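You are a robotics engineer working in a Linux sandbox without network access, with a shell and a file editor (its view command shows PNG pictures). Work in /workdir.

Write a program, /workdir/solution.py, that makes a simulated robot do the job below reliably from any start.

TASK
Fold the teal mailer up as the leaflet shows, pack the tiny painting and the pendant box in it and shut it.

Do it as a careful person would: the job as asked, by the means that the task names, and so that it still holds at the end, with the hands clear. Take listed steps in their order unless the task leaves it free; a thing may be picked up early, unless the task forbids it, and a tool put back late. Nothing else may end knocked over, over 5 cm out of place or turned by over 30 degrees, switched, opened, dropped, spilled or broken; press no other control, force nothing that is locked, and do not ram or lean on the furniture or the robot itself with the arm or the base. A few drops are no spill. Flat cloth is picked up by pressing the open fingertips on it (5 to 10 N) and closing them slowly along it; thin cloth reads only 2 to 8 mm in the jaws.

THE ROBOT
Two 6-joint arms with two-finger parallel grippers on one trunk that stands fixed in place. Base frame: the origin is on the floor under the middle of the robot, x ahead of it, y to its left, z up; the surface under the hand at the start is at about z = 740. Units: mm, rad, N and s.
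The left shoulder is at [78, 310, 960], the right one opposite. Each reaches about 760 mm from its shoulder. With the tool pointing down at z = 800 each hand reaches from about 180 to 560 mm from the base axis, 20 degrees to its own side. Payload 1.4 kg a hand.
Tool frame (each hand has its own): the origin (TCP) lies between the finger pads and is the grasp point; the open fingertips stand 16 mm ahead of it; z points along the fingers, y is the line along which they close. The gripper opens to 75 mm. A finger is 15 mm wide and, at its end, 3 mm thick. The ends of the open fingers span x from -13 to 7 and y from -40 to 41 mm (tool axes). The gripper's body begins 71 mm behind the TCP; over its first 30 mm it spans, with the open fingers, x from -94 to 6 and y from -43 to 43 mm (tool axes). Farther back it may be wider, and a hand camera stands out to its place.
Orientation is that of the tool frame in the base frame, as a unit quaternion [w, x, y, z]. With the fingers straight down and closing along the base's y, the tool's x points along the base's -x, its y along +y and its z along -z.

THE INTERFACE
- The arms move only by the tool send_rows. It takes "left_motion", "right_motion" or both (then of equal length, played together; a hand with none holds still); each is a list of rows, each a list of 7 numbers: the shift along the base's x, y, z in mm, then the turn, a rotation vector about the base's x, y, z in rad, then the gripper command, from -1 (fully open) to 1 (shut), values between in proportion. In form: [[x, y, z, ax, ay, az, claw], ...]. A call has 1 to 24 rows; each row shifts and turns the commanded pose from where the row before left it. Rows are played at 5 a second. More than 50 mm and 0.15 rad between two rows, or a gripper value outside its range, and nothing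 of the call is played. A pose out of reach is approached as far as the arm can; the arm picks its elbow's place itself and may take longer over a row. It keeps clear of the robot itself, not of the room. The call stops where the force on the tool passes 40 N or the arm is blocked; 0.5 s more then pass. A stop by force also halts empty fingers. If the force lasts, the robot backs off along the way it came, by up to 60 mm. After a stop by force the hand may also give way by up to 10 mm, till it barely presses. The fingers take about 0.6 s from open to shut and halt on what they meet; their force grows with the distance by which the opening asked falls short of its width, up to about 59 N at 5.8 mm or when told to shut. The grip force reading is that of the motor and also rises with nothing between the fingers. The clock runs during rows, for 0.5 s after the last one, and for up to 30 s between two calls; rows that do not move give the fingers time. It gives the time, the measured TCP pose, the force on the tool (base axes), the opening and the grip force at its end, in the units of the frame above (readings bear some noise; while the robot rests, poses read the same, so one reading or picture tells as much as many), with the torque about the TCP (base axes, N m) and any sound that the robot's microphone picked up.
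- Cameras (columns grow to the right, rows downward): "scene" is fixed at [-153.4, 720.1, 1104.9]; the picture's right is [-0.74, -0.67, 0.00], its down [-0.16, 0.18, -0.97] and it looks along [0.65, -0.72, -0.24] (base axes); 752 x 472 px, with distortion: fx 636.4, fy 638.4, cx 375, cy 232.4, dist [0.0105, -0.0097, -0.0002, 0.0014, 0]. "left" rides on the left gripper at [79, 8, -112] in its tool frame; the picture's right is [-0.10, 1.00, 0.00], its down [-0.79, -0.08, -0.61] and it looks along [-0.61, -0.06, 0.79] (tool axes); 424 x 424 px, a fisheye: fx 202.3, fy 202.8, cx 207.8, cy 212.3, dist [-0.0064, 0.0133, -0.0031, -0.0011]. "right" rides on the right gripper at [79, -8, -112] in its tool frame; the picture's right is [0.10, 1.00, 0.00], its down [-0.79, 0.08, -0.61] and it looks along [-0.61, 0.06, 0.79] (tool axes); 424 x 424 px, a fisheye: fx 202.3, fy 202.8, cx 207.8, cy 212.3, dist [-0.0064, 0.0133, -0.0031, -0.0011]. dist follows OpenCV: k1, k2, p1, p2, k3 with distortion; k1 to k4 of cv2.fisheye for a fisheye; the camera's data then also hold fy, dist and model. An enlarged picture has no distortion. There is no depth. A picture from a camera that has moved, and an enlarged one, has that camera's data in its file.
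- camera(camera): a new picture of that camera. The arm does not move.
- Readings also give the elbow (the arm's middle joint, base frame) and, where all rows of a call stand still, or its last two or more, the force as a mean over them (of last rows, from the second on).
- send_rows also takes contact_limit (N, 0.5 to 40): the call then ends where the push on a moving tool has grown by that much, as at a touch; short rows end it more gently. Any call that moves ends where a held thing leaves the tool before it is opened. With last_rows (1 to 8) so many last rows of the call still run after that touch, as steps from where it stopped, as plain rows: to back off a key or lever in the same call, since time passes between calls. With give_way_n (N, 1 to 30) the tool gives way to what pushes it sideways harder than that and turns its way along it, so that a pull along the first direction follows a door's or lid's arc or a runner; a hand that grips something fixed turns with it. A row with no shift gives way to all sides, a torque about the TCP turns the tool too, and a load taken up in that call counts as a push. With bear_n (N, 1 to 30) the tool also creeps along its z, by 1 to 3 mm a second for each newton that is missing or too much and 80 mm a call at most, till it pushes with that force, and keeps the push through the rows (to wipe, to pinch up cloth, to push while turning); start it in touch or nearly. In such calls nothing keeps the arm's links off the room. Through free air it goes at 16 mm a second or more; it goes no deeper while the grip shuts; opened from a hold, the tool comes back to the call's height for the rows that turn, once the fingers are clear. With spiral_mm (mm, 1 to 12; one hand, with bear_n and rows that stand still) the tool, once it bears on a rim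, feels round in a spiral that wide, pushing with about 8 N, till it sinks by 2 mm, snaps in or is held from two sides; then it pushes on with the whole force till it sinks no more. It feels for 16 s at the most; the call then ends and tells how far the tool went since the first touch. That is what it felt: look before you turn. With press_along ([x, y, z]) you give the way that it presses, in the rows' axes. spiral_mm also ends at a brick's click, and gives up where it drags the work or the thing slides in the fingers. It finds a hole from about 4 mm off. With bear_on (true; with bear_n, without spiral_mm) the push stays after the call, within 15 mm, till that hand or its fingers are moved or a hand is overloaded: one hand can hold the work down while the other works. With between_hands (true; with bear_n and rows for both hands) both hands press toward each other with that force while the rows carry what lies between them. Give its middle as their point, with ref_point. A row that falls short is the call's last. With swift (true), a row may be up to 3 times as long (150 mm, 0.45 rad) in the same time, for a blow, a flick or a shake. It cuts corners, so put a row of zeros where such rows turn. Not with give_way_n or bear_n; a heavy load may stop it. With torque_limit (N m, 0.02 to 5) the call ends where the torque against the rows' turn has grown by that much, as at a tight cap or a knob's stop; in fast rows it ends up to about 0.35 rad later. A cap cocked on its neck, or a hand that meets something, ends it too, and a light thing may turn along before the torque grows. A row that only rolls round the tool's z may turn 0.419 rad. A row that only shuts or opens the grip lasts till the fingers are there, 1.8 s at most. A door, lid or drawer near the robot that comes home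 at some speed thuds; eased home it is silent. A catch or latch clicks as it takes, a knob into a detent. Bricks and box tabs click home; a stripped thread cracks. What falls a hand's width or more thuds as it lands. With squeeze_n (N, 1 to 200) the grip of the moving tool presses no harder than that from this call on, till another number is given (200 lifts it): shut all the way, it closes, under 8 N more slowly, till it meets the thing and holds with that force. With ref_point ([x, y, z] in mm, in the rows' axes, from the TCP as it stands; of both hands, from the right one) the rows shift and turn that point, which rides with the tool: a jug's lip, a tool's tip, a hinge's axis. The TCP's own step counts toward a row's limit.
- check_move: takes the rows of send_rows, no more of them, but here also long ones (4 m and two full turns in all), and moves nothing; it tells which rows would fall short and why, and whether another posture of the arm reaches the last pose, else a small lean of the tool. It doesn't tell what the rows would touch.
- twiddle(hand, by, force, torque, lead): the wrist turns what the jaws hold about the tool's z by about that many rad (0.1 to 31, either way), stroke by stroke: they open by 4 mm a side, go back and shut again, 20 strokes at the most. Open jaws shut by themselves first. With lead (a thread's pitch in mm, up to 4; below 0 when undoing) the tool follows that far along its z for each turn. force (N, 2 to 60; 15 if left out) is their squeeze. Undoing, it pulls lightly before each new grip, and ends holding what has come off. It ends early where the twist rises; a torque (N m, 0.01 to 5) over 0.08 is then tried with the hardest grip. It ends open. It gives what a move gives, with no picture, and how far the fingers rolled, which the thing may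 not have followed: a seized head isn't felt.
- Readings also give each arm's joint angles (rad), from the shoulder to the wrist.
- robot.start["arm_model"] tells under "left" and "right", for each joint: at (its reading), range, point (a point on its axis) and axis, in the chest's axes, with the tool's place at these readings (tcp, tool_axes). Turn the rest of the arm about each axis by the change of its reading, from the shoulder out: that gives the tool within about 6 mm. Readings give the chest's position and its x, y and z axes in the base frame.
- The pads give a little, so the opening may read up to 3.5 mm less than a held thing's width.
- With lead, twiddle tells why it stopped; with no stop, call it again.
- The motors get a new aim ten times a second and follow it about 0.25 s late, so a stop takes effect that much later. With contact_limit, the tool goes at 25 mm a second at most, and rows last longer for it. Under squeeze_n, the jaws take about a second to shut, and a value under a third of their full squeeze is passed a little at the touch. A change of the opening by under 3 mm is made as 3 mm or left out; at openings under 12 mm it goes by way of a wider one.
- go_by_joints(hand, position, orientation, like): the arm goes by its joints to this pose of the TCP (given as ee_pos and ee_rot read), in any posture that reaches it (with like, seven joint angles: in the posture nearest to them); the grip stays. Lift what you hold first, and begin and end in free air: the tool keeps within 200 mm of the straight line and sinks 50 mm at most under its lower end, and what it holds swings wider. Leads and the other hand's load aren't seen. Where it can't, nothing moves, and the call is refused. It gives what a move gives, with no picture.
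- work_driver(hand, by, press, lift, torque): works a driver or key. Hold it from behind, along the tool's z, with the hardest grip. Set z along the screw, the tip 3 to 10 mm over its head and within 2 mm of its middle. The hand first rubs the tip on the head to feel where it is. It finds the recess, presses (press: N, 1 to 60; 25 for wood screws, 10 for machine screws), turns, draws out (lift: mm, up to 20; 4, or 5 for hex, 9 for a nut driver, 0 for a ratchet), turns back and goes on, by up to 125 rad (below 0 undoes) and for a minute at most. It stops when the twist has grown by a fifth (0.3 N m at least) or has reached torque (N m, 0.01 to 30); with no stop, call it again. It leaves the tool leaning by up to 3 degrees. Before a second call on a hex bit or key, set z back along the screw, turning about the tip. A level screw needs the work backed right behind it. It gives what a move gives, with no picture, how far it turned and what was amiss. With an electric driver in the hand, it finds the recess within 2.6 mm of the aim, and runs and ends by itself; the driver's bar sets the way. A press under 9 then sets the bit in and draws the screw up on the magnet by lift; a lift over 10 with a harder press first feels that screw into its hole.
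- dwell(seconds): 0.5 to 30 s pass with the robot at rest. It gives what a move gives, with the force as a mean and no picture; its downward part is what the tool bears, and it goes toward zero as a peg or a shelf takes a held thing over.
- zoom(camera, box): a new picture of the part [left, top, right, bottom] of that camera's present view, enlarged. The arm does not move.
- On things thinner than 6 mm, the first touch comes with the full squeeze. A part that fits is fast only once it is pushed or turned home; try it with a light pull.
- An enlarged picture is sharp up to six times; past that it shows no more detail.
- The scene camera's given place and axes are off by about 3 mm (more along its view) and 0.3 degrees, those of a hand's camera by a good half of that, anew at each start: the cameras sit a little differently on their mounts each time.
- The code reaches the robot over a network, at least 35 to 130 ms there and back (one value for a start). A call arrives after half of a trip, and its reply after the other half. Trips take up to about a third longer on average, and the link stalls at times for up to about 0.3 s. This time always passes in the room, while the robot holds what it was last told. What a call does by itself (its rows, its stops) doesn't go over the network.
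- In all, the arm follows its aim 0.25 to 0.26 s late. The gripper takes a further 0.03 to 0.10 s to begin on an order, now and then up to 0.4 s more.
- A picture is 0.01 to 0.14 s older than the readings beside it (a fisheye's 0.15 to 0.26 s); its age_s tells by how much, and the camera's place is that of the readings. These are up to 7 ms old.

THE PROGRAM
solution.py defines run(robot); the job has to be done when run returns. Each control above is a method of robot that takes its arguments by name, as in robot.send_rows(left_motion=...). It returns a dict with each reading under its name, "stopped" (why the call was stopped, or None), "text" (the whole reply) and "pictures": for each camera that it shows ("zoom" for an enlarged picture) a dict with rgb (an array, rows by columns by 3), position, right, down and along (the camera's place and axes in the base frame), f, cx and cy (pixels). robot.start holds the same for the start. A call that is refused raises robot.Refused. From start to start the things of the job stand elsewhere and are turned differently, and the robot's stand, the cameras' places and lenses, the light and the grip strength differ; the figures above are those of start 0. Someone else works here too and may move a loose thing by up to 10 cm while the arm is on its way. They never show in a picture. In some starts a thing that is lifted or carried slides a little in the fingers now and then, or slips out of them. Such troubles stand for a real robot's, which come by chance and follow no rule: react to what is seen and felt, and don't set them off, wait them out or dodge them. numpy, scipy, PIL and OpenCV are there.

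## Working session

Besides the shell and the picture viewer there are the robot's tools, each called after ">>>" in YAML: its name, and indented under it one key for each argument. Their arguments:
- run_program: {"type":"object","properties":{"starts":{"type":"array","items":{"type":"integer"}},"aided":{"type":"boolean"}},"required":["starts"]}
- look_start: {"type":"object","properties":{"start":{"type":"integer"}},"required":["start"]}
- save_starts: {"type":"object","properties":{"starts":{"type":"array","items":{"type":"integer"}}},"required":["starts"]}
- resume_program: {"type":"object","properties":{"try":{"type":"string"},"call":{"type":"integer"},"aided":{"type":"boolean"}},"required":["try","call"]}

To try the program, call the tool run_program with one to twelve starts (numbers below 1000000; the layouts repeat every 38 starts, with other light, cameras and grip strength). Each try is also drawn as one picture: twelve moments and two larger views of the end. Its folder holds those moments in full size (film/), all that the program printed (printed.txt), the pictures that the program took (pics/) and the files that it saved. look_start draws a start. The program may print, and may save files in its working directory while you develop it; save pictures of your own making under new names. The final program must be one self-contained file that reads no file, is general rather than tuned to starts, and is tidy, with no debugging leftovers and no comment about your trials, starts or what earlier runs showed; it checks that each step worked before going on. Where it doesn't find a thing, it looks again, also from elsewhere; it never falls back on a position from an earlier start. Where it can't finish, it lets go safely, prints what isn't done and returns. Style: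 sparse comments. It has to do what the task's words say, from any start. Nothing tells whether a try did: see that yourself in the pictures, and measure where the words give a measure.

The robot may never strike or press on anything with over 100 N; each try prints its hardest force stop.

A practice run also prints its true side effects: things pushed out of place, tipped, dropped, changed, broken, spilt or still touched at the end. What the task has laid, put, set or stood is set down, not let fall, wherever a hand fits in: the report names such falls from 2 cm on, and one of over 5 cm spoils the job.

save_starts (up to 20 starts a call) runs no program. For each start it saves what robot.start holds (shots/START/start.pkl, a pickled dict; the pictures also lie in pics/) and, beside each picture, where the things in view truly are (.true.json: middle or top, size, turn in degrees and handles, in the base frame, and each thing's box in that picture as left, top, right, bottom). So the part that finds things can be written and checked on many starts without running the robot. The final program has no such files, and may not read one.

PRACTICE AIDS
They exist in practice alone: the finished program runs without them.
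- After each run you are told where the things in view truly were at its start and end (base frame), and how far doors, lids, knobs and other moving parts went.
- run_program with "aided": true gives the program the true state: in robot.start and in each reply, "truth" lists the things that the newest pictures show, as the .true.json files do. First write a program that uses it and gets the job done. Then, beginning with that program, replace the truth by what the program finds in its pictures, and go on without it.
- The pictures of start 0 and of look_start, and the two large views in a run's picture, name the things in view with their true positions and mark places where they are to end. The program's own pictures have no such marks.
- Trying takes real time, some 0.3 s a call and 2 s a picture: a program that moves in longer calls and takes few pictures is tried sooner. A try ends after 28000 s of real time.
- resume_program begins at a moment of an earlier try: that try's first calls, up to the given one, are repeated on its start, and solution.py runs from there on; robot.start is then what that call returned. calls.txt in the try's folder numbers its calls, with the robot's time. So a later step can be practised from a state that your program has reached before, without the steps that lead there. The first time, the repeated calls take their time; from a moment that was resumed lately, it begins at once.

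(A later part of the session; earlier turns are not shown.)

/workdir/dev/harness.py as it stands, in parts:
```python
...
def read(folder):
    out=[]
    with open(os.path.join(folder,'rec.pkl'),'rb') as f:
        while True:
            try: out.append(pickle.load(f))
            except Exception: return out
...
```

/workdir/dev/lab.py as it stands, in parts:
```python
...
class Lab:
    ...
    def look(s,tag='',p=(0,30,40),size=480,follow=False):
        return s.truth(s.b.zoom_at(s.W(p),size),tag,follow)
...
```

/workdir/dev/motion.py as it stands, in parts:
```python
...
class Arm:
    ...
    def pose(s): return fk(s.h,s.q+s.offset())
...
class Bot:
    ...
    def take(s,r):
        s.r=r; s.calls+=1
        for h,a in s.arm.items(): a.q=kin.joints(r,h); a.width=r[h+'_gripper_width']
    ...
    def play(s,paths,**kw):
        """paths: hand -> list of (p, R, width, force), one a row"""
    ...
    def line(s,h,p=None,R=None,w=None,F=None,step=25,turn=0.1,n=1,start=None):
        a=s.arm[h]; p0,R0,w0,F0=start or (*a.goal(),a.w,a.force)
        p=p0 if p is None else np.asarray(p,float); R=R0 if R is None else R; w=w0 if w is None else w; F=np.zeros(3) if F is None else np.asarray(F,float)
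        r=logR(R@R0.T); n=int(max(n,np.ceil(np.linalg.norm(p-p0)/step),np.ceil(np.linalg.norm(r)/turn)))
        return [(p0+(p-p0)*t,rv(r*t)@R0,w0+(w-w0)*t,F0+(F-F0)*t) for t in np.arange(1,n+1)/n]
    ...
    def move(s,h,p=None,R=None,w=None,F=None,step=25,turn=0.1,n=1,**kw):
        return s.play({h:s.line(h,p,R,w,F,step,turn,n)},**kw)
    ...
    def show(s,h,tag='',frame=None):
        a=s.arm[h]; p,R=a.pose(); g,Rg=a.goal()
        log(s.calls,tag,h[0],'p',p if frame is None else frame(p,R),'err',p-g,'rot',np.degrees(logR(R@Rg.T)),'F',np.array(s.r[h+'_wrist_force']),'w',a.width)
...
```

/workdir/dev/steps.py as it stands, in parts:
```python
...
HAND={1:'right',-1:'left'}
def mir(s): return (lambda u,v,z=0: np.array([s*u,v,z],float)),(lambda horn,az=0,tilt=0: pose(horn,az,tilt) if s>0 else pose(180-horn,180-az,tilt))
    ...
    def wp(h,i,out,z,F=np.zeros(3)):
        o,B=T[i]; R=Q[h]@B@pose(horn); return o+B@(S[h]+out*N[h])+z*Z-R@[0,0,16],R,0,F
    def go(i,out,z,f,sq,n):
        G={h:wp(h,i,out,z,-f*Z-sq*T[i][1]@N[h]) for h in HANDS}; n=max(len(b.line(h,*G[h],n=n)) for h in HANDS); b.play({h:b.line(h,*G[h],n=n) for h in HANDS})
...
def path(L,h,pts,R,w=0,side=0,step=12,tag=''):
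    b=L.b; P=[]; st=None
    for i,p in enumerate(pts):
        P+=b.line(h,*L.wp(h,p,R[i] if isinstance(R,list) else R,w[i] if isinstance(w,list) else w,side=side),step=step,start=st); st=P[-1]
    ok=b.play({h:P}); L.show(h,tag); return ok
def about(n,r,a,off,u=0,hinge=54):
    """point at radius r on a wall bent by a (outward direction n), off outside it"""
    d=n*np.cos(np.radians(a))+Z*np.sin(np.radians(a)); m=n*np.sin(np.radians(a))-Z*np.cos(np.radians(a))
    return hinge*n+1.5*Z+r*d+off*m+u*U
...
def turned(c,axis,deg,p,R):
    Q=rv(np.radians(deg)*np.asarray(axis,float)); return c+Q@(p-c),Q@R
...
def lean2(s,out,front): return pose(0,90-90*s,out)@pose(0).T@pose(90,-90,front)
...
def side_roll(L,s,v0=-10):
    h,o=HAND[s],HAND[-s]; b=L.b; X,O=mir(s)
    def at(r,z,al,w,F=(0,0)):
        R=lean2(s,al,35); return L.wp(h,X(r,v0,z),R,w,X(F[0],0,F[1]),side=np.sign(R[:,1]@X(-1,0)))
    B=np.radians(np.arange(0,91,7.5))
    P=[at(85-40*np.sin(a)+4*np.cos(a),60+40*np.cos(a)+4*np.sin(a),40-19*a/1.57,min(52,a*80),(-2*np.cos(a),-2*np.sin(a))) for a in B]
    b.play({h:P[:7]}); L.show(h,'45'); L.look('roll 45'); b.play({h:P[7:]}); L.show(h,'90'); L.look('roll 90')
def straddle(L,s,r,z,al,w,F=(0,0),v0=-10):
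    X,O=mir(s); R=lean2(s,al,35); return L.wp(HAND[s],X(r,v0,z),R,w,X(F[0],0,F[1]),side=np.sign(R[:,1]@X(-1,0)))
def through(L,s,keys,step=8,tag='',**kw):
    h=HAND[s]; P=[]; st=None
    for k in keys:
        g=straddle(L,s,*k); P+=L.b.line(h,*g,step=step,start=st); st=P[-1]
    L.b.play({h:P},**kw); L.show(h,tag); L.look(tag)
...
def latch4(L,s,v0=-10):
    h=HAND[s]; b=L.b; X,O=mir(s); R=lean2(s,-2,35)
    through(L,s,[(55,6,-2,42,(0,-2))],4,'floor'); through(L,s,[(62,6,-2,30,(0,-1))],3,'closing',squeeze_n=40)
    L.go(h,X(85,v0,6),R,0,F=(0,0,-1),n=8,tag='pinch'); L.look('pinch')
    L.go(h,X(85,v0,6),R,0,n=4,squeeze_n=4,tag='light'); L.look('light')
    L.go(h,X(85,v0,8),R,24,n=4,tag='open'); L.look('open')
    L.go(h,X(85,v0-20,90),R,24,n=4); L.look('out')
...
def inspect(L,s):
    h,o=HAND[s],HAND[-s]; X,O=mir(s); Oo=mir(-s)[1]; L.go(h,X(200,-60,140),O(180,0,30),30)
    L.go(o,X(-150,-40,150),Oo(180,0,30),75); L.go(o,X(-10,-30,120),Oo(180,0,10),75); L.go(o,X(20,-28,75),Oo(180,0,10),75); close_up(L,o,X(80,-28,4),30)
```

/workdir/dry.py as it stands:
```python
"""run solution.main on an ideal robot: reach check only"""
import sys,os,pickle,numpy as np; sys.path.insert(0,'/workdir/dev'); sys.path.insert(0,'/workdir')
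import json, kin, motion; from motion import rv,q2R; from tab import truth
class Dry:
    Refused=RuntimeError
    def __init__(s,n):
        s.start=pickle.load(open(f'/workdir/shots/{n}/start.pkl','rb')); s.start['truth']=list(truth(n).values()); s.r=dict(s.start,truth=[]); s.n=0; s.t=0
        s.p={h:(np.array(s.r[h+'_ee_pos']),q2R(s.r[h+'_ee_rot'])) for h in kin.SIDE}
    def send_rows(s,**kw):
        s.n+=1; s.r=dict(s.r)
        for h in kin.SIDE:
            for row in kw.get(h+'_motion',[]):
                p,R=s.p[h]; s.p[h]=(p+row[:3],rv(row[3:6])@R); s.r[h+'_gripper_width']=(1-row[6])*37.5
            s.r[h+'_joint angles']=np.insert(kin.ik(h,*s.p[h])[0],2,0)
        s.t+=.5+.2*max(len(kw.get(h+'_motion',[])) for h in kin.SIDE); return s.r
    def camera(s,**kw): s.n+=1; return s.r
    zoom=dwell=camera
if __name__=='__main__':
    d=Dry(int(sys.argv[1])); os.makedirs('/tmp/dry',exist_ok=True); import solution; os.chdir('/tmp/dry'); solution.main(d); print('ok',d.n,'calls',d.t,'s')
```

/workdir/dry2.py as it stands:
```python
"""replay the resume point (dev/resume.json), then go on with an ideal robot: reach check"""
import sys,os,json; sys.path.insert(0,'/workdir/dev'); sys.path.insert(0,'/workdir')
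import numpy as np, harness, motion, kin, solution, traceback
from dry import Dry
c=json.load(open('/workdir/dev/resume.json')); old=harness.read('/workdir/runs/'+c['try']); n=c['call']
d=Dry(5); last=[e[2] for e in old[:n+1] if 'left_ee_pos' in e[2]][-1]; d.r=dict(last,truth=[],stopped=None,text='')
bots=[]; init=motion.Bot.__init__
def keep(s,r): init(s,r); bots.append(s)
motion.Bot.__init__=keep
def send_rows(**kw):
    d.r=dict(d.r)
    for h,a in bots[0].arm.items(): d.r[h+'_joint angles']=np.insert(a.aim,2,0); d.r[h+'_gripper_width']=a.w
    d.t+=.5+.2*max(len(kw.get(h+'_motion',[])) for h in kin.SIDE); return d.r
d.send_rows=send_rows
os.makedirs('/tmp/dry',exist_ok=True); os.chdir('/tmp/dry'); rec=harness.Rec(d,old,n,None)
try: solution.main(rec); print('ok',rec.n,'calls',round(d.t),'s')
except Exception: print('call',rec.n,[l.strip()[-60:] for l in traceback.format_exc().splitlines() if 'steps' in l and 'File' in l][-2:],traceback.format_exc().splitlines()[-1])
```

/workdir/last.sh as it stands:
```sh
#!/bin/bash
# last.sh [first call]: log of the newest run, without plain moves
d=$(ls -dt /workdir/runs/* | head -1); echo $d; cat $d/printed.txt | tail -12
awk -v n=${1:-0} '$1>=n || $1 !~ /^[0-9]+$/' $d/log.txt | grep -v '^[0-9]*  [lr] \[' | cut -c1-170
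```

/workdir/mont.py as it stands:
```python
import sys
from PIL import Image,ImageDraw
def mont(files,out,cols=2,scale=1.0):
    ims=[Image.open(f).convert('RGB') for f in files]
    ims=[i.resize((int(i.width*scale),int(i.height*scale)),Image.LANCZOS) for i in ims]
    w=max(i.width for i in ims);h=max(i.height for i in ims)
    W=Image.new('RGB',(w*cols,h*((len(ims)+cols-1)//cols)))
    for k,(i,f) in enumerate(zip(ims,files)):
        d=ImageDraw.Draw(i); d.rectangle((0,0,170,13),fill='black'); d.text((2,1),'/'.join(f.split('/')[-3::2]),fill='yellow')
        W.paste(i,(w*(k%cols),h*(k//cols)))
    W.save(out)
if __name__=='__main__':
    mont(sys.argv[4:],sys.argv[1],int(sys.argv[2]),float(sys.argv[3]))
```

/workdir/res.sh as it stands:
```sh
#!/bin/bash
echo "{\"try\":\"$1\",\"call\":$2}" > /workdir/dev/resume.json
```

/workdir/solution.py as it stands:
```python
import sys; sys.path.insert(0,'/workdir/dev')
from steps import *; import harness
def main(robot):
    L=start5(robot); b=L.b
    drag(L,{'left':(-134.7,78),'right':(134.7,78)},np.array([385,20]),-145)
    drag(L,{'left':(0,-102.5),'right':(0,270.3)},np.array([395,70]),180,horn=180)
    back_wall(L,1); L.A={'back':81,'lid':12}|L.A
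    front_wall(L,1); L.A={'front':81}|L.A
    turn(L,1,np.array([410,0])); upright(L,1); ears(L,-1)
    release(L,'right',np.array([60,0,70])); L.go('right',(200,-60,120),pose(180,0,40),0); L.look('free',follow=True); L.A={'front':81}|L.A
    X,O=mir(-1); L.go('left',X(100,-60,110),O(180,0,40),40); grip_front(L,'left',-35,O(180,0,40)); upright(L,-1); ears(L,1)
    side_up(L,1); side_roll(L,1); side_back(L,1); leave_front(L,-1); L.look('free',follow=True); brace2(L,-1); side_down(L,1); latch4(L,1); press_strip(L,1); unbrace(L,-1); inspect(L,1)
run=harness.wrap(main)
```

>>> resume_program:
  try: "052_start5"
  call: 176
  aided: true

```text
start 5: the program ran to its end; ended at 343 s after 20 calls; force stops 0; side effects: none; picture: runs/053_start5/film.png
truly, at the start (base frame, mm): teal mailer middle [424.0, -20.0, 741.0], turned -95.0 degrees; tiny painting middle [520.0, 312.0, 748.0], turned -130.0 degrees; teal mailer inside top [428.0, -20.0, 743.0], turned -95.0 degrees; pendant box middle [666.0, -204.0, 749.0], turned -121.0 degrees; teal mailer right inner wall middle [408.0, -202.0, 741.0], turned to 0.0 degrees (shut 90.0, open 0.0); teal mailer right wall top middle [411.0, -170.0, 741.0], turned to 0.0 degrees (shut 90.0, open 0.0); teal mailer left inner wall middle [440.0, 162.0, 741.0], turned to 0.0 degrees (shut 90.0, open 0.0); teal mailer right front ear middle [333.0, -121.0, 741.0], turned to -0.0 degrees (shut 90.0, open 0.0); teal mailer right outer wall middle [414.0, -137.0, 741.0], turned to -0.0 degrees (shut 90.0, open 0.0); teal mailer left wall top middle [437.0, 130.0, 741.0], turned to 0.0 degrees (shut 90.0, open 0.0); teal mailer left front ear middle [352.0, 96.0, 741.0], turned to -0.0 degrees (shut 90.0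, open 0.0)
truly, at the end (base frame, mm): teal mailer middle [415.0, 14.0, 741.0], turned -86.0 degrees; tiny painting middle [520.0, 312.0, 748.0], turned -130.0 degrees; pendant box middle [666.0, -204.0, 749.0], turned -121.0 degrees; teal mailer front wall middle [360.0, 10.0, 771.0], turned to 87.7 degrees (shut 90.0, open 0.0); teal mailer right wall top middle [421.0, -72.0, 801.0], turned to 80.5 degrees (shut 90.0, open 0.0); teal mailer lid middle [463.0, 17.0, 852.0], turned to 9.8 degrees (shut 90.0, open 0.0); teal mailer right front ear middle [390.0, -74.0, 771.0], turned to 89.5 degrees (shut 90.0, open 0.0); teal mailer right inner wall middle [421.0, -68.0, 773.0], turned to 98.7 degrees (shut 90.0, open 0.0); teal mailer right outer wall middle [421.0, -75.0, 771.0], turned to 89.6 degrees (shut 90.0, open 0.0); teal mailer back wall middle [470.0, 17.0, 771.0], turned to 88.6 degrees (shut 90.0, open 0.0); teal mailer right lid wing middle [470.0, -82.0, 853.0], turned to 0.0 degrees (shut 90.0, open 0.0); teal mailer tuck flap middle [452.0, 16.0, 930.0], turned to -1.2 degrees (shut 90.0, open 0.0); teal mailer left front ear middle [378.0, 101.0, 771.0], turned to 78.7 degrees (shut 90.0, open 0.0); teal mailer left back ear middle [441.0, 102.0, 770.0], turned to 84.8 degrees (shut 90.0, open 0.0); teal mailer left lid wing middle [457.0, 115.0, 853.0], turned to -0.5 degrees (shut 90.0, open 0.0); teal mailer left outer wall middle [408.0, 131.0, 742.0], turned to 0.3 degrees (shut 90.0, open 0.0)
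truly, parts that move: teal mailer right inner wall turns from 90 (shut) to 0 (open) degrees: 0 at the start, 0 to 109.9 on the way, 98.7 at the end; teal mailer right wall top turns from 90 (shut) to 0 (open) degrees: 0 at the start, 0 to 95.5 on the way, 80.5 at the end; teal mailer left inner wall turns from 90 (shut) to 0 (open) degrees: 0 at the start, 0 to 0 on the way, -0 at the end; teal mailer right front ear turns from 90 (shut) to 0 (open) degrees: -0 at the start, -0 to 89.8 on the way, 89.5 at the end; teal mailer right outer wall turns from 90 (shut) to 0 (open) degrees: -0 at the start, -0 to 90.3 on the way, 89.6 at the end; teal mailer left wall top turns from 90 (shut) to 0 (open) degrees: 0 at the start, 0 to 0 on the way, -0 at the end; teal mailer left front ear turns from 90 (shut) to 0 (open) degrees: -0 at the start, -0 to 90.2 on the way, 78.7 at the end; teal mailer left back ear turns from 90 (shut) to 0 (open) degrees: 93.7 at the start, 84.8 to 97.9 on the way, 84.8 at the end
```

```bash
cd /workdir; ./last.sh 176 | sed 's/ lid=1[12]//'; grep TEXT runs/053*/log.txt | head; python3 - <<'E'
from PIL import Image
import numpy as np,glob
f=sorted(glob.glob('runs/053*/pics/*zoom.png'))[-1]
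a=Image.open(f).convert('RGB'); b=Image.open('runs/048_start5/pics/266_zoom.png').convert('RGB')
g=lambda im: Image.fromarray((255*(np.array(im)/255.)**0.6).astype('uint8')).crop((60,120,360,320)).resize((600,400),Image.LANCZOS)
W=Image.new('RGB',(1200,400)); W.paste(g(a),(0,0)); W.paste(g(b),(600,0)); W.save('v/a.png')
E
```

```text
/workdir/runs/053_start5
176     out ([404.0, 13.0, 741.0], -89.0, 0) back=89 bearL=98 fearL=87 fearR=90 front=86 innerR=102 outerR=90 topR=77
177      ([404.0, 13.0, 741.0], -89.0, 0) back=89 bearL=98 fearL=87 fearR=90 front=86 innerR=102 lid=10 outerR=90 topR=77
180 TEXT heard: click, click
180 press r [88.1 -9.8 63.6] err [ 4.1 -4.8  1.6] F [-0.  -2.7  9.6] w 0.0
181     press 3 ([404.0, 13.0, 741.0], -89.0, 0) back=88 bearL=98 fearL=87 fearR=90 front=86 innerR=99 lid=5 outerR=90 topR=80
182 press r [ 88.  -10.2  62.8] err [ 4.  -5.2  0.8] F [ 0.1 -4.5 14. ] w 0.0
183     press 10 ([404.0, 13.0, 741.0], -89.0, 0) back=88 bearL=98 fearL=87 fearR=90 front=86 innerR=99 lid=5 outerR=90 topR=80
184 press r [ 88.5 -11.5  61.1] err [ 4.5 -6.5 -0.9] F [ 0.8 -4.  21.9] w 0.0
185     press 18 ([404.0, 13.0, 741.0], -89.0, 0) back=88 bearL=98 fearL=87 fearR=90 front=86 innerR=99 lid=5 outerR=90 topR=80
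187     up ([405.0, 13.0, 742.0], -89.0, 0) back=89 bearL=98 fearL=86 fearR=90 front=87 innerR=99 lid=3 outerR=90 topR=80
191     unbraced ([415.0, 14.0, 742.0], -86.0, 0) bearL=85 fearL=79 fearR=90 front=88 innerR=99 lid=9 outerR=90 topR=80
196     close ([415.0, 14.0, 741.0], -86.0, 0) back=89 bearL=85 fearL=79 fearR=90 front=88 innerR=99 lid=10 outerR=90 topR=80
180 TEXT heard: click, click
```

View /workdir/v/a.png

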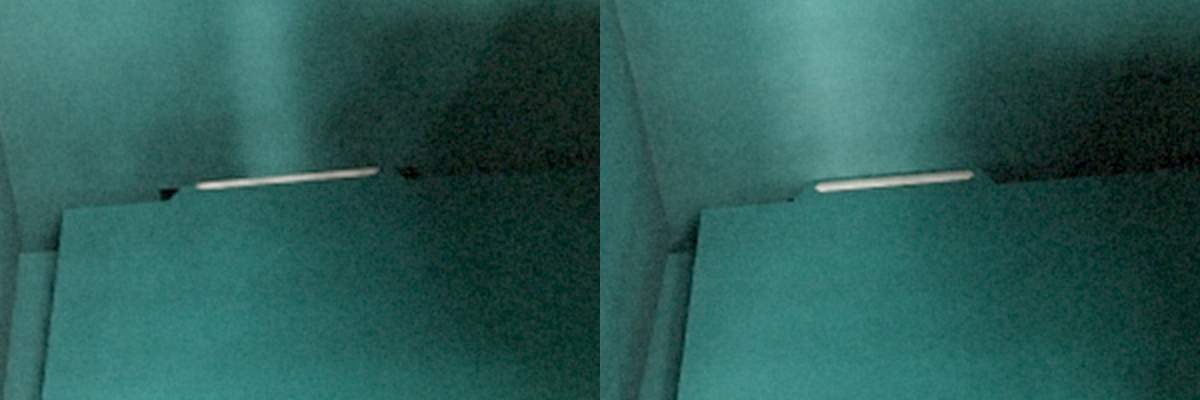

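```bash
cd /workdir
cat >> dev/steps.py <<'E'
def press2(L,s):
    h=HAND[s]; b=L.b; X,O=mir(s); R=O(180,-15,55)
    L.go(h,X(95,-20,100),R,0); L.go(h,X(73,-5,72),R,0,n=3)
    for f in(5,12): L.go(h,X(73,-5,61),R,0,F=(0,0,-f),n=4,tag='press'); L.look('press %d'%f)
    L.go(h,X(73,-5,64),R,0,n=3); L.go(h,X(90,-20,100),R,0,n=3); L.look('up',follow=True)
def hold_wall(L,s):
    h=HAND[s]; X,O=mir(s); R=lean2(s,0,35); p=X(85,-8,25)
    L.go(h,X(85,-30,95),R,34); L.go(h,X(85,-8,50),R,34,n=3); L.go(h,p,R,34,n=3); L.go(h,p,R,0,n=4,squeeze_n=30,tag='hold'); L.go(h,p,R,0,F=(0,0,-6),n=3); L.look('held',follow=True); return p,R
def side_up2(L,s,p,Ro,v0=-15):
    h,o=HAND[s],HAND[-s]; b=L.b; X,O=mir(s)
    R=lean2(s,50,10); L.go(h,X(245,v0,70),R,0); L.go(h,X(240,v0,14),R,0,n=3)
    G=[turned(X(-90,0,0),-s*V,a,p,Ro) for a in(0,3,6,9,12)]
    b.play({o:[L.wp(o,*g,0,(0,0,-2)) for g in G]}); L.look('lifted')
    L.go(h,X(190,v0,16),R,0,n=3)
    A=np.arange(20,93,6); P=[about(s*U,102,a,5,hinge=88.3)+v0*V for a in A]; Rs=[lean2(s,np.interp(a,[20,90],[50,40]),np.interp(a,[20,70],[10,35])) for a in A]
    b.play({o:[L.wp(o,*g,0,(0,0,-6)) for g in G[::-1]],h:b.line(h,*L.wp(h,P[0],Rs[0]),n=5)}); L.look('side 20',follow=True)
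    path(L,h,P,Rs,tag='92'); L.look('side 92')
def side_rest(L,s):
    through(L,s,[(47,55,17,50,(0,-1))],3,'100'); through(L,s,[(48,46,13,49,(0,-1))],3,'110'); through(L,s,[(52,20,0,42,(0,-1))],5,'down')
def let_wall(L,s):
    h=HAND[s]; b=L.b; X,O=mir(s); p,R=b.arm[h].pose(); b.move(h,p,n=3); b.move(h,w=30,n=4); L.go(h,X(85,-30,95),lean2(s,0,35),30); L.go(h,X(170,-60,130),O(180,0,40),30); L.look('let go',follow=True)
E
python3 - <<'E'
s=open('solution.py').read()
s=s.replace("inspect(L,1)","press2(L,1)\n    p,R=hold_wall(L,1); side_up2(L,-1,p,R); side_roll(L,-1); side_rest(L,-1); latch4(L,-1); let_wall(L,1); press2(L,-1)")
open('solution.py','w').write(s)
E
./res.sh 053_start5 191; python3 dry2.py
```

```text
ok 251 calls 63 s
```

>>> resume_program:
  try: "053_start5"
  call: 191
  aided: true

```text
start 5: the program ran to its end; ended at 407 s after 60 calls; force stops 0; side effects: post box right dust is still touched; picture: runs/054_start5/film.png
truly, at the start (base frame, mm): teal mailer middle [424.0, -20.0, 741.0], turned -95.0 degrees; tiny painting middle [520.0, 312.0, 748.0], turned -130.0 degrees; teal mailer inside top [428.0, -20.0, 743.0], turned -95.0 degrees; pendant box middle [666.0, -204.0, 749.0], turned -121.0 degrees; teal mailer right inner wall middle [408.0, -202.0, 741.0], turned to 0.0 degrees (shut 90.0, open 0.0); teal mailer right wall top middle [411.0, -170.0, 741.0], turned to 0.0 degrees (shut 90.0, open 0.0); teal mailer left inner wall middle [440.0, 162.0, 741.0], turned to 0.0 degrees (shut 90.0, open 0.0); teal mailer right front ear middle [333.0, -121.0, 741.0], turned to -0.0 degrees (shut 90.0, open 0.0); teal mailer right outer wall middle [414.0, -137.0, 741.0], turned to -0.0 degrees (shut 90.0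, open 0.0); teal mailer left wall top middle [437.0, 130.0, 741.0], turned to 0.0 degrees (shut 90.0, open 0.0); teal mailer left front ear middle [352.0, 96.0, 741.0], turned to -0.0 degrees (shut 90.0, open 0.0)
truly, at the end (base frame, mm): teal mailer middle [269.0, -16.0, 740.0], turned -160.0 degrees; tiny painting middle [520.0, 312.0, 748.0], turned -130.0 degrees; teal mailer inside top [270.0, -20.0, 742.0], turned -160.0 degrees; pendant box middle [666.0, -204.0, 749.0], turned -121.0 degrees; teal mailer left inner wall middle [394.0, 32.0, 813.0], turned to 5.5 degrees (shut 90.0, open 0.0); teal mailer left wall top middle [397.0, 32.0, 781.0], turned to 55.0 degrees (shut 90.0, open 0.0); teal mailer left front ear middle [338.0, 44.0, 773.0], turned to 84.9 degrees (shut 90.0, open 0.0); teal mailer left outer wall middle [374.0, 24.0, 761.0], turned to 32.0 degrees (shut 90.0, open 0.0); teal mailer left lid wing middle [373.0, -27.0, 857.0], turned to -0.8 degrees (shut 90.0, open 0.0); teal mailer left back ear middle [360.0, -15.0, 774.0], turned to 84.5 degrees (shut 90.0, open 0.0); teal mailer lid middle [280.0, -61.0, 852.0], turned to 10.9 degrees (shut 90.0, open 0.0); teal mailer tuck flap middle [273.0, -50.0, 929.0], turned to -1.2 degrees (shut 90.0, open 0.0); teal mailer front wall middle [248.0, 36.0, 769.0], turned to 87.9 degrees (shut 90.0, open 0.0); teal mailer back wall middle [286.0, -67.0, 771.0], turned to 88.0 degrees (shut 90.0, open 0.0); teal mailer right lid wing middle [188.0, -95.0, 848.0], turned to -0.7 degrees (shut 90.0, open 0.0); teal mailer right back ear middle [198.0, -75.0, 766.0], turned to 89.4 degrees (shut 90.0, open 0.0)
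truly, parts that move: teal mailer right inner wall turns from 90 (shut) to 0 (open) degrees: 0 at the start, 0 to 102.4 on the way, 91.3 at the end; teal mailer right wall top turns from 90 (shut) to 0 (open) degrees: 0 at the start, 0 to 89.8 on the way, 88 at the end; teal mailer left inner wall turns from 90 (shut) to 0 (open) degrees: 0 at the start, 0 to 17.6 on the way, 5.5 at the end; teal mailer right front ear turns from 90 (shut) to 0 (open) degrees: -0 at the start, -0 to 90 on the way, 90 at the end; teal mailer right outer wall turns from 90 (shut) to 0 (open) degrees: -0 at the start, -0 to 90.5 on the way, 89.5 at the end; teal mailer left wall top turns from 90 (shut) to 0 (open) degrees: 0 at the start, 0 to 103.8 on the way, 55 at the end; teal mailer left front ear turns from 90 (shut) to 0 (open) degrees: -0 at the start, -0 to 122.3 on the way, 84.9 at the end; teal mailer left back ear turns from 90 (shut) to 0 (open) degrees: 97.5 at the start, 84.5 to 124 on the way, 84.5 at the end
```

```bash
cd /workdir; ./last.sh 192 | sed 's/ outerR=90//; s/ fearR=90//; s/ bearR=[89].//'
```

```text
/workdir/runs/054_start5
194 press r [74.1 -7.1 61.3] err [ 1.1 -2.1  0.3] F [ 0.8 -1.6  9.8] w 0.0
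195     press 5 ([416.0, 13.0, 741.0], -86.0, 0) back=89 bearL=85 fearL=79 front=88 innerR=98 lid=10 topR=81
196 press r [74.8 -8.3 58.3] err [ 1.8 -3.3 -2.7] F [ 0.6 -0.6 13.7] w 0.0
197     press 12 ([416.0, 13.0, 741.0], -86.0, 0) back=89 bearL=85 fearL=79 front=88 innerR=91 lid=10 topR=90
200     up ([416.0, 13.0, 741.0], -86.0, 0) bearL=85 fearL=79 fearR=89 front=88 innerR=91 lid=10 topR=89
204 hold r [ 88.5 -10.5  22. ] err [ 3.5 -2.5 -3. ] F [-0.6 -0.4  1. ] w 8.8
206     held ([415.0, 9.0, 741.0], -85.0, 0) back=89 bearL=85 fearL=79 front=88 innerR=92 lid=10 topR=89
210     lifted ([414.0, -1.0, 757.0], -85.0, 10) back=89 fearL=79 front=88 innerR=92 lid=10 topR=89
213     side 20 ([416.0, 3.0, 742.0], -85.0, 0) back=89 bearL=85 fearL=79 front=88 innerL=7 innerR=92 lid=10 outerL=16 topL=8 topR=89
214 92 l [-117.1  -13.5   87.4] err [-27.4   1.5 -16.3] F [-11.1  -3.9   3. ] w 0.0
215     side 92 ([419.0, -7.0, 741.0], -85.0, 0) back=89 bearL=87 fearL=86 front=88 innerL=5 innerR=91 outerL=65 topL=5 topR=89
216 45 l [-99.6  -1.4  77.5] err [-40.    8.6 -13.6] F [-19.5  -4.6   9.4] w 50.9
217     roll 45 ([426.0, -29.0, 741.0], -88.0, 0) bearL=86 fearL=85 front=88 innerL=18 innerR=91 outerL=52 topL=18 topR=90
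218 90 l [-70.9   1.5  61.7] err [-25.9  11.5  -2.3] F [-7.4 -3.5  8.5] w 51.7
219     roll 90 ([427.0, -28.0, 742.0], -88.0, 0) bearL=98 fearL=98 front=88 innerL=6 innerR=91 outerL=57 topL=104 topR=90
220 100 l [-58.9   5.1  64.2] err [-11.9  15.1   9.2] F [-7.2 -3.7  8. ] w 51.8
221     100 ([427.0, -26.0, 742.0], -89.0, 0) bearL=103 fearL=102 front=88 innerL=9 innerR=91 outerL=61 topL=100 topR=90
222 110 l [-57.1   5.2  63.6] err [-9.1 15.2 17.6] F [-9.4 -6.6 14.5] w 48.2
223     110 ([427.0, -25.0, 742.0], -89.0, 0) bearL=103 fearL=103 front=88 innerL=10 innerR=91 outerL=61 topL=100 topR=90
224 down l [-55.4   5.9  61.5] err [-3.4 15.9 41.5] F [ -9.2 -11.9  27.5] w 40.3
225     down ([427.0, -25.0, 742.0], -89.0, 0) bearL=114 fearL=113 front=88 innerL=12 innerR=91 outerL=62 topL=97 topR=90
226 floor l [-56.    5.4  56.9] err [-1.  15.4 50.9] F [-10.3 -16.4  32.9] w 40.1
227     floor ([427.0, -25.0, 742.0], -89.0, 0) bearL=120 fearL=119 front=88 innerL=13 innerR=91 outerL=63 topL=97 topR=90
228 closing l [-57.7   8.3  57.7] err [ 4.3 18.3 51.7] F [ -6.6 -13.6  30. ] w 31.3
229     closing ([429.0, -25.0, 742.0], -90.0, 0) bearL=124 fearL=122 front=88 innerL=13 innerR=91 outerL=63 topL=97 topR=90
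230 pinch l [-57.6  13.8  62.2] err [27.4 23.8 56.2] F [ -3.7 -10.8  21.3] w 0.0
231     pinch ([432.0, -23.0, 742.0], -91.0, 0) bearL=121 fearL=119 front=88 innerL=13 innerR=91 outerL=63 topL=97 topR=90
232 light l [-57.4  14.3  62.7] err [27.6 24.3 56.7] F [-2.5 -9.4 22.4] w 0.0
233     light ([432.0, -23.0, 742.0], -91.0, 0) bearL=120 fearL=118 front=88 innerL=13 innerR=91 outerL=63 topL=97 topR=90
234 open l [-67.2  16.1  63.1] err [17.8 26.1 55.1] F [-4.6 -8.2 20. ] w 23.2
235     open ([432.0, -23.0, 742.0], -91.0, 0) bearL=120 fearL=118 front=88 innerL=13 innerR=91 outerL=63 topL=97 topR=90
237     out ([420.0, -4.0, 741.0], -87.0, 0) bearL=85 fearL=85 front=88 innerL=7 innerR=91 outerL=41 topL=75 topR=90
242     let go ([419.0, -10.0, 741.0], -84.0, 0) bearL=85 fearL=85 fearR=89 front=88 innerL=7 lid=11 outerL=39 topL=71 topR=88
245 press l [-85.3 -20.8  38.9] err [-12.3 -15.8 -22.1] F [-0.9  0.2  1.4] w 0.0
246     press 5 ([264.0, -13.0, 741.0], -160.0, 0) back=88 bearL=84 fearL=85 fearR=89 front=88 innerL=7 lid=11 outerL=30 topL=66
247 press l [-98.  -28.7  23.9] err [-25.  -23.7 -37.1] F [0.1 3.2 3.2] w 0.0
248     press 12 ([263.0, -13.0, 742.0], -159.0, 0) back=88 bearL=84 fearL=85 front=88 innerL=7 lid=11 outerL=27 topL=74
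251     up ([269.0, -16.0, 740.0], -160.0, 3) back=88 bearL=84 fearL=85 front=88 innerL=6 lid=11 outerL=32 topL=55 topR=88
```

```bash
cd /workdir
cat >> dev/steps.py <<'E'
def on_lid(l,lam,off=0,u=0):
    """point l along the lid (leaning in by lam), off outside it"""
    a=np.radians(lam); return np.array([u,54-l*np.sin(a)+off*np.cos(a),60.5+l*np.cos(a)+off*np.sin(a)])
def lid_back(L,s,to=-38):
    h=HAND[s]; b=L.b; X,O=mir(s); R=pose(90,-90,58)
    L.go(h,X(120,-60,150),pose(90,-90,40),0); L.go(h,X(25,5,140),R,0)
    path(L,h,[on_lid(82,a,-3,20*s) for a in np.arange(15,to-1,-6)],R,tag='lid back'); L.look('lid back'); b.take(L.robot.dwell(seconds=5))
    L.go(h,X(25,5,140),R,0); L.go(h,X(200,-40,150),lean2(s,30,20),0); L.look('lid free',follow=True)
E
python3 - <<'E'
s=open('solution.py').read()
s=s.replace("side_up2(L,-1,p,R); side_roll(L,-1); side_rest(L,-1); latch4(L,-1); let_wall(L,1); press2(L,-1)","q=L.W(p),L.B@R; lid_back(L,-1); side_up2(L,-1,L.B.T@(q[0]-L.c),L.B.T@q[1]); side_roll(L,-1)\n    if L.A['outerL']<85: return\n    side_rest(L,-1); latch4(L,-1); let_wall(L,1); press2(L,-1)")
open('solution.py','w').write(s)
E
./res.sh 054_start5 206; sed -i "s/if L.A\['outerL'\]<85/if L.A.get('outerL',90)<85 and L.b.seen.get('truth')/" solution.py; python3 dry2.py
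```

```text
ok 259 calls 54 s
```

>>> resume_program:
  try: "054_start5"
  call: 206
  aided: true

```text
start 5: the program ran to its end; ended at 423 s after 53 calls; force stops 0; side effects: none; picture: runs/055_start5/film.png
truly, at the start (base frame, mm): teal mailer middle [424.0, -20.0, 741.0], turned -95.0 degrees; tiny painting middle [520.0, 312.0, 748.0], turned -130.0 degrees; teal mailer inside top [428.0, -20.0, 743.0], turned -95.0 degrees; pendant box middle [666.0, -204.0, 749.0], turned -121.0 degrees; teal mailer right inner wall middle [408.0, -202.0, 741.0], turned to 0.0 degrees (shut 90.0, open 0.0); teal mailer right wall top middle [411.0, -170.0, 741.0], turned to 0.0 degrees (shut 90.0, open 0.0); teal mailer left inner wall middle [440.0, 162.0, 741.0], turned to 0.0 degrees (shut 90.0, open 0.0); teal mailer right front ear middle [333.0, -121.0, 741.0], turned to -0.0 degrees (shut 90.0, open 0.0); teal mailer right outer wall middle [414.0, -137.0, 741.0], turned to -0.0 degrees (shut 90.0, open 0.0); teal mailer left wall top middle [437.0, 130.0, 741.0], turned to 0.0 degrees (shut 90.0, open 0.0); teal mailer left front ear middle [352.0, 96.0, 741.0], turned to -0.0 degrees (shut 90.0, open 0.0)
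truly, at the end (base frame, mm): teal mailer middle [391.0, -18.0, 741.0], turned -111.0 degrees; tiny painting middle [520.0, 312.0, 748.0], turned -130.0 degrees; teal mailer inside top [395.0, -19.0, 743.0], turned -111.0 degrees; pendant box middle [666.0, -204.0, 749.0], turned -121.0 degrees; teal mailer left inner wall middle [431.0, 85.0, 811.0], turned to 29.4 degrees (shut 90.0, open 0.0); teal mailer right lid wing middle [411.0, -132.0, 853.0], turned to 0.0 degrees (shut 90.0, open 0.0); teal mailer left wall top middle [438.0, 103.0, 786.0], turned to 57.4 degrees (shut 90.0, open 0.0); teal mailer left front ear middle [394.0, 75.0, 770.0], turned to 83.9 degrees (shut 90.0, open 0.0); teal mailer left outer wall middle [431.0, 84.0, 762.0], turned to 44.0 degrees (shut 90.0, open 0.0); teal mailer left lid wing middle [483.0, 52.0, 853.0], turned to -0.5 degrees (shut 90.0, open 0.0); teal mailer left back ear middle [452.0, 52.0, 770.0], turned to 83.9 degrees (shut 90.0, open 0.0); teal mailer right wall top middle [360.0, -97.0, 801.0], turned to 87.7 degrees (shut 90.0, open 0.0); teal mailer right back ear middle [389.0, -109.0, 770.0], turned to 89.4 degrees (shut 90.0, open 0.0); teal mailer right outer wall middle [359.0, -100.0, 771.0], turned to 89.5 degrees (shut 90.0, open 0.0); teal mailer front wall middle [340.0, 2.0, 771.0], turned to 88.2 degrees (shut 90.0, open 0.0); teal mailer right inner wall middle [361.0, -94.0, 772.0], turned to 91.6 degrees (shut 90.0, open 0.0)
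truly, parts that move: teal mailer right inner wall turns from 90 (shut) to 0 (open) degrees: 0 at the start, 0 to 98.7 on the way, 91.6 at the end; teal mailer right wall top turns from 90 (shut) to 0 (open) degrees: 0 at the start, 0 to 89.8 on the way, 87.7 at the end; teal mailer left inner wall turns from 90 (shut) to 0 (open) degrees: 0 at the start, 0 to 59.2 on the way, 29.4 at the end; teal mailer right front ear turns from 90 (shut) to 0 (open) degrees: -0 at the start, -0 to 90 on the way, 89.4 at the end; teal mailer right outer wall turns from 90 (shut) to 0 (open) degrees: -0 at the start, -0 to 90.4 on the way, 89.5 at the end; teal mailer left wall top turns from 90 (shut) to 0 (open) degrees: 0 at the start, 0 to 99 on the way, 57.4 at the end; teal mailer left front ear turns from 90 (shut) to 0 (open) degrees: -0 at the start, -0 to 90.2 on the way, 83.9 at the end; teal mailer right lid wing turns from 90 (shut) to 0 (open) degrees: 0 at the start, 0 to 0 on the way, 0 at the end
```

```bash
cd /workdir; ./last.sh 207 | sed 's/ outerR=90//; s/ fearR=90//; s/ bearR=[89].//; s/ innerR=9.//; s/ topR=[89].//'
```

```text
/workdir/runs/055_start5
209 TEXT the right forearm leant on something, up to 6 N
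209 lid back l [-18.3  90.7 129. ] err [ 1.7 -5.4 -1.9] F [-0.9 -3.8  1.4] w 0.0
210     lid back ([416.0, 9.0, 741.0], -85.0, 0) back=84 bearL=85 front=88 lid=-20
212 TEXT the right forearm leant on something, up to 6 N
214     lid free ([416.0, 9.0, 741.0], -85.0, 0) back=87 fearL=79 front=88 lid=-3
218     lifted ([414.0, -1.0, 758.0], -85.0, 10) back=87 front=88 lid=-3
221     side 20 ([415.0, 2.0, 741.0], -85.0, 0) back=88 fearL=79 front=88 innerL=7 outerL=16 topL=8
222 92 l [-90.2 -12.3 105.5] err [-0.5  2.7  1.9] F [-2.6 -2.3  0.9] w 0.0
223     side 92 ([415.0, 2.0, 741.0], -85.0, 0) bearL=89 fearL=89 front=88 innerL=6 outerL=88 topL=6
224 45 l [-52.1  -6.2 101.3] err [ 7.4  3.8 10.2] F [-1.  -1.6  2.6] w 52.4
225     roll 45 ([415.0, 2.0, 741.0], -85.0, 0) bearL=90 fearL=90 front=88 innerL=14 outerL=90 topL=36
226 90 l [-38.7  -0.1  85.1] err [ 6.3  9.9 21.1] F [-5.4 -6.4 15.1] w 52.0
227     roll 90 ([419.0, 0.0, 741.0], -86.0, 0) bearL=90 fearL=90 front=88 innerL=8 outerL=90 topL=61
228 100 l [-39.2   0.7  81.1] err [ 7.8 10.7 26.1] F [-7.1 -8.7 17.9] w 49.1
229     100 ([419.0, 0.0, 741.0], -86.0, 0) bearL=90 fearL=90 front=88 innerL=6 outerL=90 topL=66
230 110 l [-39.    1.4  76.5] err [ 9.  11.4 30.5] F [ -6.2 -11.8  21. ] w 49.1
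231     110 ([419.0, 0.0, 741.0], -86.0, 0) bearL=90 fearL=90 front=88 innerL=5 outerL=90 topL=72
232 down l [-39.6   8.3  62.8] err [12.4 18.3 42.8] F [ -3.6 -10.2  22.8] w 43.4
233     down ([423.0, -2.0, 741.0], -88.0, 0) bearL=90 fearL=90 front=88 innerL=2 outerL=90 topL=89
234 TEXT the left forearm leant on something, up to 6 N
234 floor l [-39.5   9.8  56.5] err [15.5 19.8 50.5] F [ -4.6 -11.   22.8] w 43.6
235     floor ([427.0, -3.0, 741.0], -89.0, 0) bearL=90 fearL=90 front=88 innerL=2 outerL=90 topL=97
236 TEXT the left forearm leant on something, up to 9 N
236 closing l [-43.7  19.   60.3] err [18.3 29.  54.3] F [ -0.1 -10.5  24. ] w 30.1
237     closing ([429.0, -4.0, 741.0], -90.0, 0) bearL=90 fearL=90 front=88 innerL=2 outerL=90 topL=99
238 pinch l [-62.5   5.1  29.3] err [22.5 15.1 23.3] F [2.3 1.2 2.6] w 0.0
239     pinch ([421.0, 5.0, 741.0], -86.0, 0) back=88 bearL=90 fearL=90 front=88 innerL=53 outerL=90 topL=99
240 light l [-62.6   5.1  29.9] err [22.4 15.1 23.9] F [1.  0.5 1.9] w 0.0
241     light ([421.0, 5.0, 741.0], -86.0, 0) back=88 bearL=90 fearL=90 front=88 innerL=53 outerL=90 topL=99
242 open l [-59.1   3.9  29.7] err [25.9 13.9 21.7] F [2.4 0.2 2.1] w 23.6
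243     open ([420.0, 9.0, 741.0], -86.0, 0) back=88 bearL=90 fearL=90 front=88 innerL=59 outerL=90 topL=99
245     out ([417.0, 11.0, 741.0], -85.0, 0) bearL=85 fearL=85 front=88 innerL=30 outerL=52 topL=58
250     let go ([417.0, 11.0, 741.0], -85.0, 0) back=88 bearL=85 fearL=85 front=88 innerL=30 lid=-3 outerL=52 topL=58
253 press l [-76.   -7.2  59.5] err [-3.  -2.2 -1.5] F [-3.4 -0.6  7.9] w 0.0
254     press 5 ([391.0, -17.0, 741.0], -111.0, 0) back=88 bearL=84 fearL=85 front=88 innerL=39 outerL=40 topL=82
255 press l [-78.   -8.2  56.6] err [-5.  -3.2 -4.4] F [-4.  -1.9 17.1] w 0.0
256     press 12 ([391.0, -17.0, 742.0], -111.0, 0) back=88 bearL=83 fearL=83 front=88 innerL=33 outerL=39 topL=88
259     up ([391.0, -18.0, 741.0], -111.0, 0) bearL=84 fearL=84 front=88 innerL=29 outerL=44 topL=57
```

```bash
cd /workdir; ls runs/055_start5/film; sed -n '207,213p' runs/055_start5/calls.txt; python3 mont.py v/a.png 2 0.85 $(ls runs/055_start5/pics/*zoom.png | sed -n '1,2p;9,10p')
```

```text
00_335s.png
01_335s.png
02_353s.png
03_353s.png
04_372s.png
05_372s.png
06_392s.png
07_392s.png
08_417s.png
09_417s.png
10_423s.png
11_423s.png
207 362.2 s send_rows
208 363.8 s send_rows
209 366.5 s send_rows
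210 366.6 s zoom
211 372.2 s dwell
212 373.6 s send_rows
213 375.9 s send_rows
```

View /workdir/v/a.png

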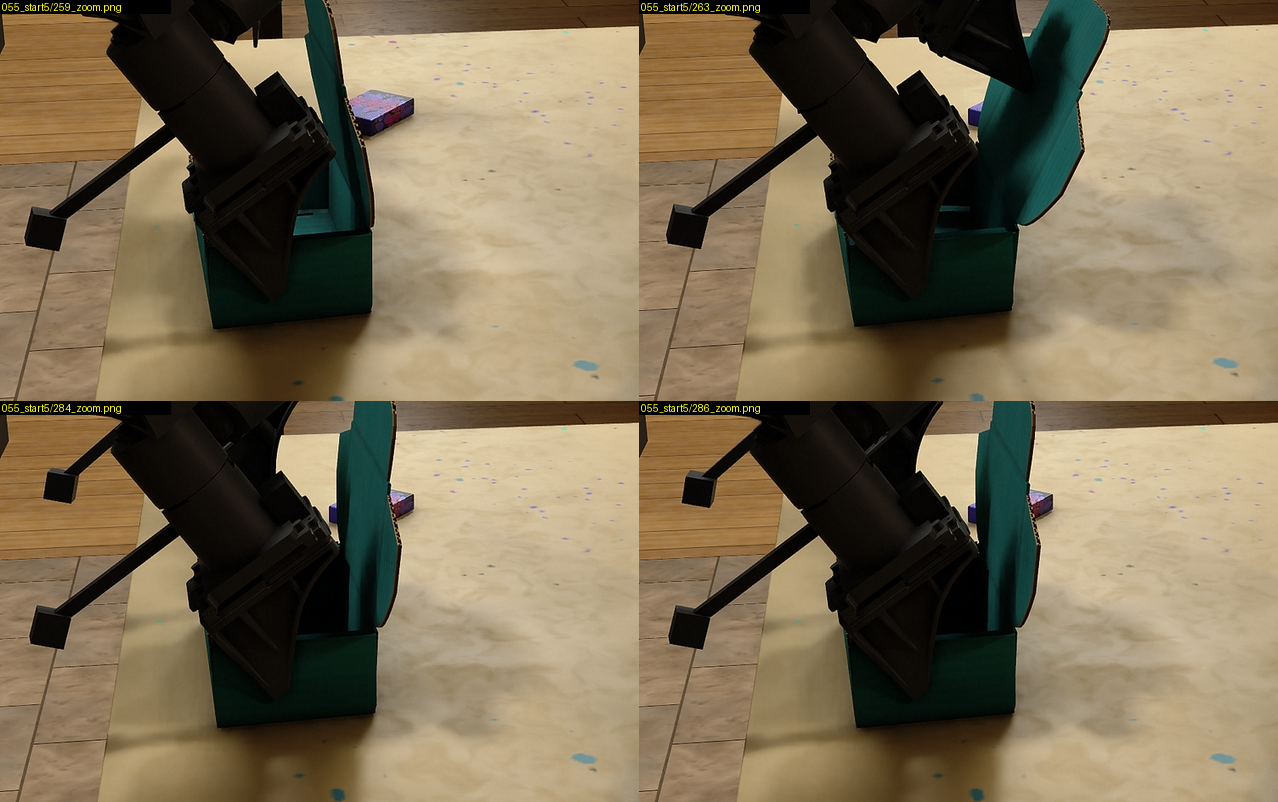

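```bash
cd /workdir
cat >> dev/steps.py <<'E'
def roll(L,s,v0=-10):
    h=HAND[s]; b=L.b; B=np.radians(np.arange(0,91,7.5))
    P=[straddle(L,s,85-38*np.sin(a)+4*np.cos(a),60+38*np.cos(a)+4*np.sin(a),40-19*a/1.57,min(66,a*100),(-1.5*np.cos(a),-1.5*np.sin(a))) for a in B]
    b.play({h:P}); L.show(h,'90'); L.look('roll 90')
    through(L,s,[(47,60,19,52,(0,-1))],3,'95')
E
sed -i 's/L.B.T@q\[1\]); side_roll(L,-1)/L.B.T@q[1]); roll(L,-1)/' solution.py; ./res.sh 055_start5 223; python3 dry2.py
```

```text
ok 259 calls 33 s
```

>>> resume_program:
  try: "055_start5"
  call: 223
  aided: true

```text
start 5: the program ran to its end; ended at 427 s after 37 calls; force stops 0; side effects: none; picture: runs/056_start5/film.png
truly, at the start (base frame, mm): teal mailer middle [424.0, -20.0, 741.0], turned -95.0 degrees; tiny painting middle [520.0, 312.0, 748.0], turned -130.0 degrees; teal mailer inside top [428.0, -20.0, 743.0], turned -95.0 degrees; pendant box middle [666.0, -204.0, 749.0], turned -121.0 degrees; teal mailer right inner wall middle [408.0, -202.0, 741.0], turned to 0.0 degrees (shut 90.0, open 0.0); teal mailer right wall top middle [411.0, -170.0, 741.0], turned to 0.0 degrees (shut 90.0, open 0.0); teal mailer left inner wall middle [440.0, 162.0, 741.0], turned to 0.0 degrees (shut 90.0, open 0.0); teal mailer right front ear middle [333.0, -121.0, 741.0], turned to -0.0 degrees (shut 90.0, open 0.0); teal mailer right outer wall middle [414.0, -137.0, 741.0], turned to -0.0 degrees (shut 90.0, open 0.0); teal mailer left wall top middle [437.0, 130.0, 741.0], turned to 0.0 degrees (shut 90.0, open 0.0); teal mailer left front ear middle [352.0, 96.0, 741.0], turned to -0.0 degrees (shut 90.0, open 0.0)
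truly, at the end (base frame, mm): teal mailer middle [414.0, 3.0, 741.0], turned -84.0 degrees; tiny painting middle [520.0, 312.0, 748.0], turned -130.0 degrees; teal mailer inside top [418.0, 3.0, 743.0], turned -84.0 degrees; pendant box middle [666.0, -204.0, 749.0], turned -121.0 degrees; teal mailer left wall top middle [405.0, 88.0, 800.0], turned to 90.8 degrees (shut 90.0, open 0.0); teal mailer left lid wing middle [463.0, 107.0, 853.0], turned to -0.5 degrees (shut 90.0, open 0.0); teal mailer left front ear middle [375.0, 84.0, 770.0], turned to 89.5 degrees (shut 90.0, open 0.0); teal mailer left outer wall middle [405.0, 91.0, 771.0], turned to 89.5 degrees (shut 90.0, open 0.0); teal mailer left inner wall middle [406.0, 84.0, 771.0], turned to 88.5 degrees (shut 90.0, open 0.0); teal mailer left back ear middle [436.0, 91.0, 770.0], turned to 89.5 degrees (shut 90.0, open 0.0); teal mailer lid middle [472.0, 9.0, 853.0], turned to -3.1 degrees (shut 90.0, open 0.0); teal mailer front wall middle [360.0, -3.0, 771.0], turned to 89.2 degrees (shut 90.0, open 0.0); teal mailer right wall top middle [422.0, -82.0, 801.0], turned to 87.7 degrees (shut 90.0, open 0.0); teal mailer right lid wing middle [482.0, -90.0, 853.0], turned to 0.0 degrees (shut 90.0, open 0.0); teal mailer back wall middle [468.0, 8.0, 771.0], turned to 89.1 degrees (shut 90.0, open 0.0); teal mailer tuck flap middle [478.0, 9.0, 931.0], turned to -1.2 degrees (shut 90.0, open 0.0)
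truly, parts that move: teal mailer right inner wall turns from 90 (shut) to 0 (open) degrees: 0 at the start, 0 to 91.8 on the way, 91.6 at the end; teal mailer right wall top turns from 90 (shut) to 0 (open) degrees: 0 at the start, 0 to 89.2 on the way, 87.7 at the end; teal mailer left inner wall turns from 90 (shut) to 0 (open) degrees: 0 at the start, 0 to 108.6 on the way, 88.5 at the end; teal mailer right front ear turns from 90 (shut) to 0 (open) degrees: -0 at the start, -0 to 90 on the way, 89.5 at the end; teal mailer right outer wall turns from 90 (shut) to 0 (open) degrees: -0 at the start, -0 to 90.4 on the way, 89.5 at the end; teal mailer left wall top turns from 90 (shut) to 0 (open) degrees: 0 at the start, 0 to 99.3 on the way, 90.8 at the end; teal mailer left front ear turns from 90 (shut) to 0 (open) degrees: -0 at the start, -0 to 90 on the way, 89.5 at the end; teal mailer front wall turns from 90 (shut) to 0 (open) degrees: 87.9 at the start, 87.7 to 89.2 on the way, 89.2 at the end
```

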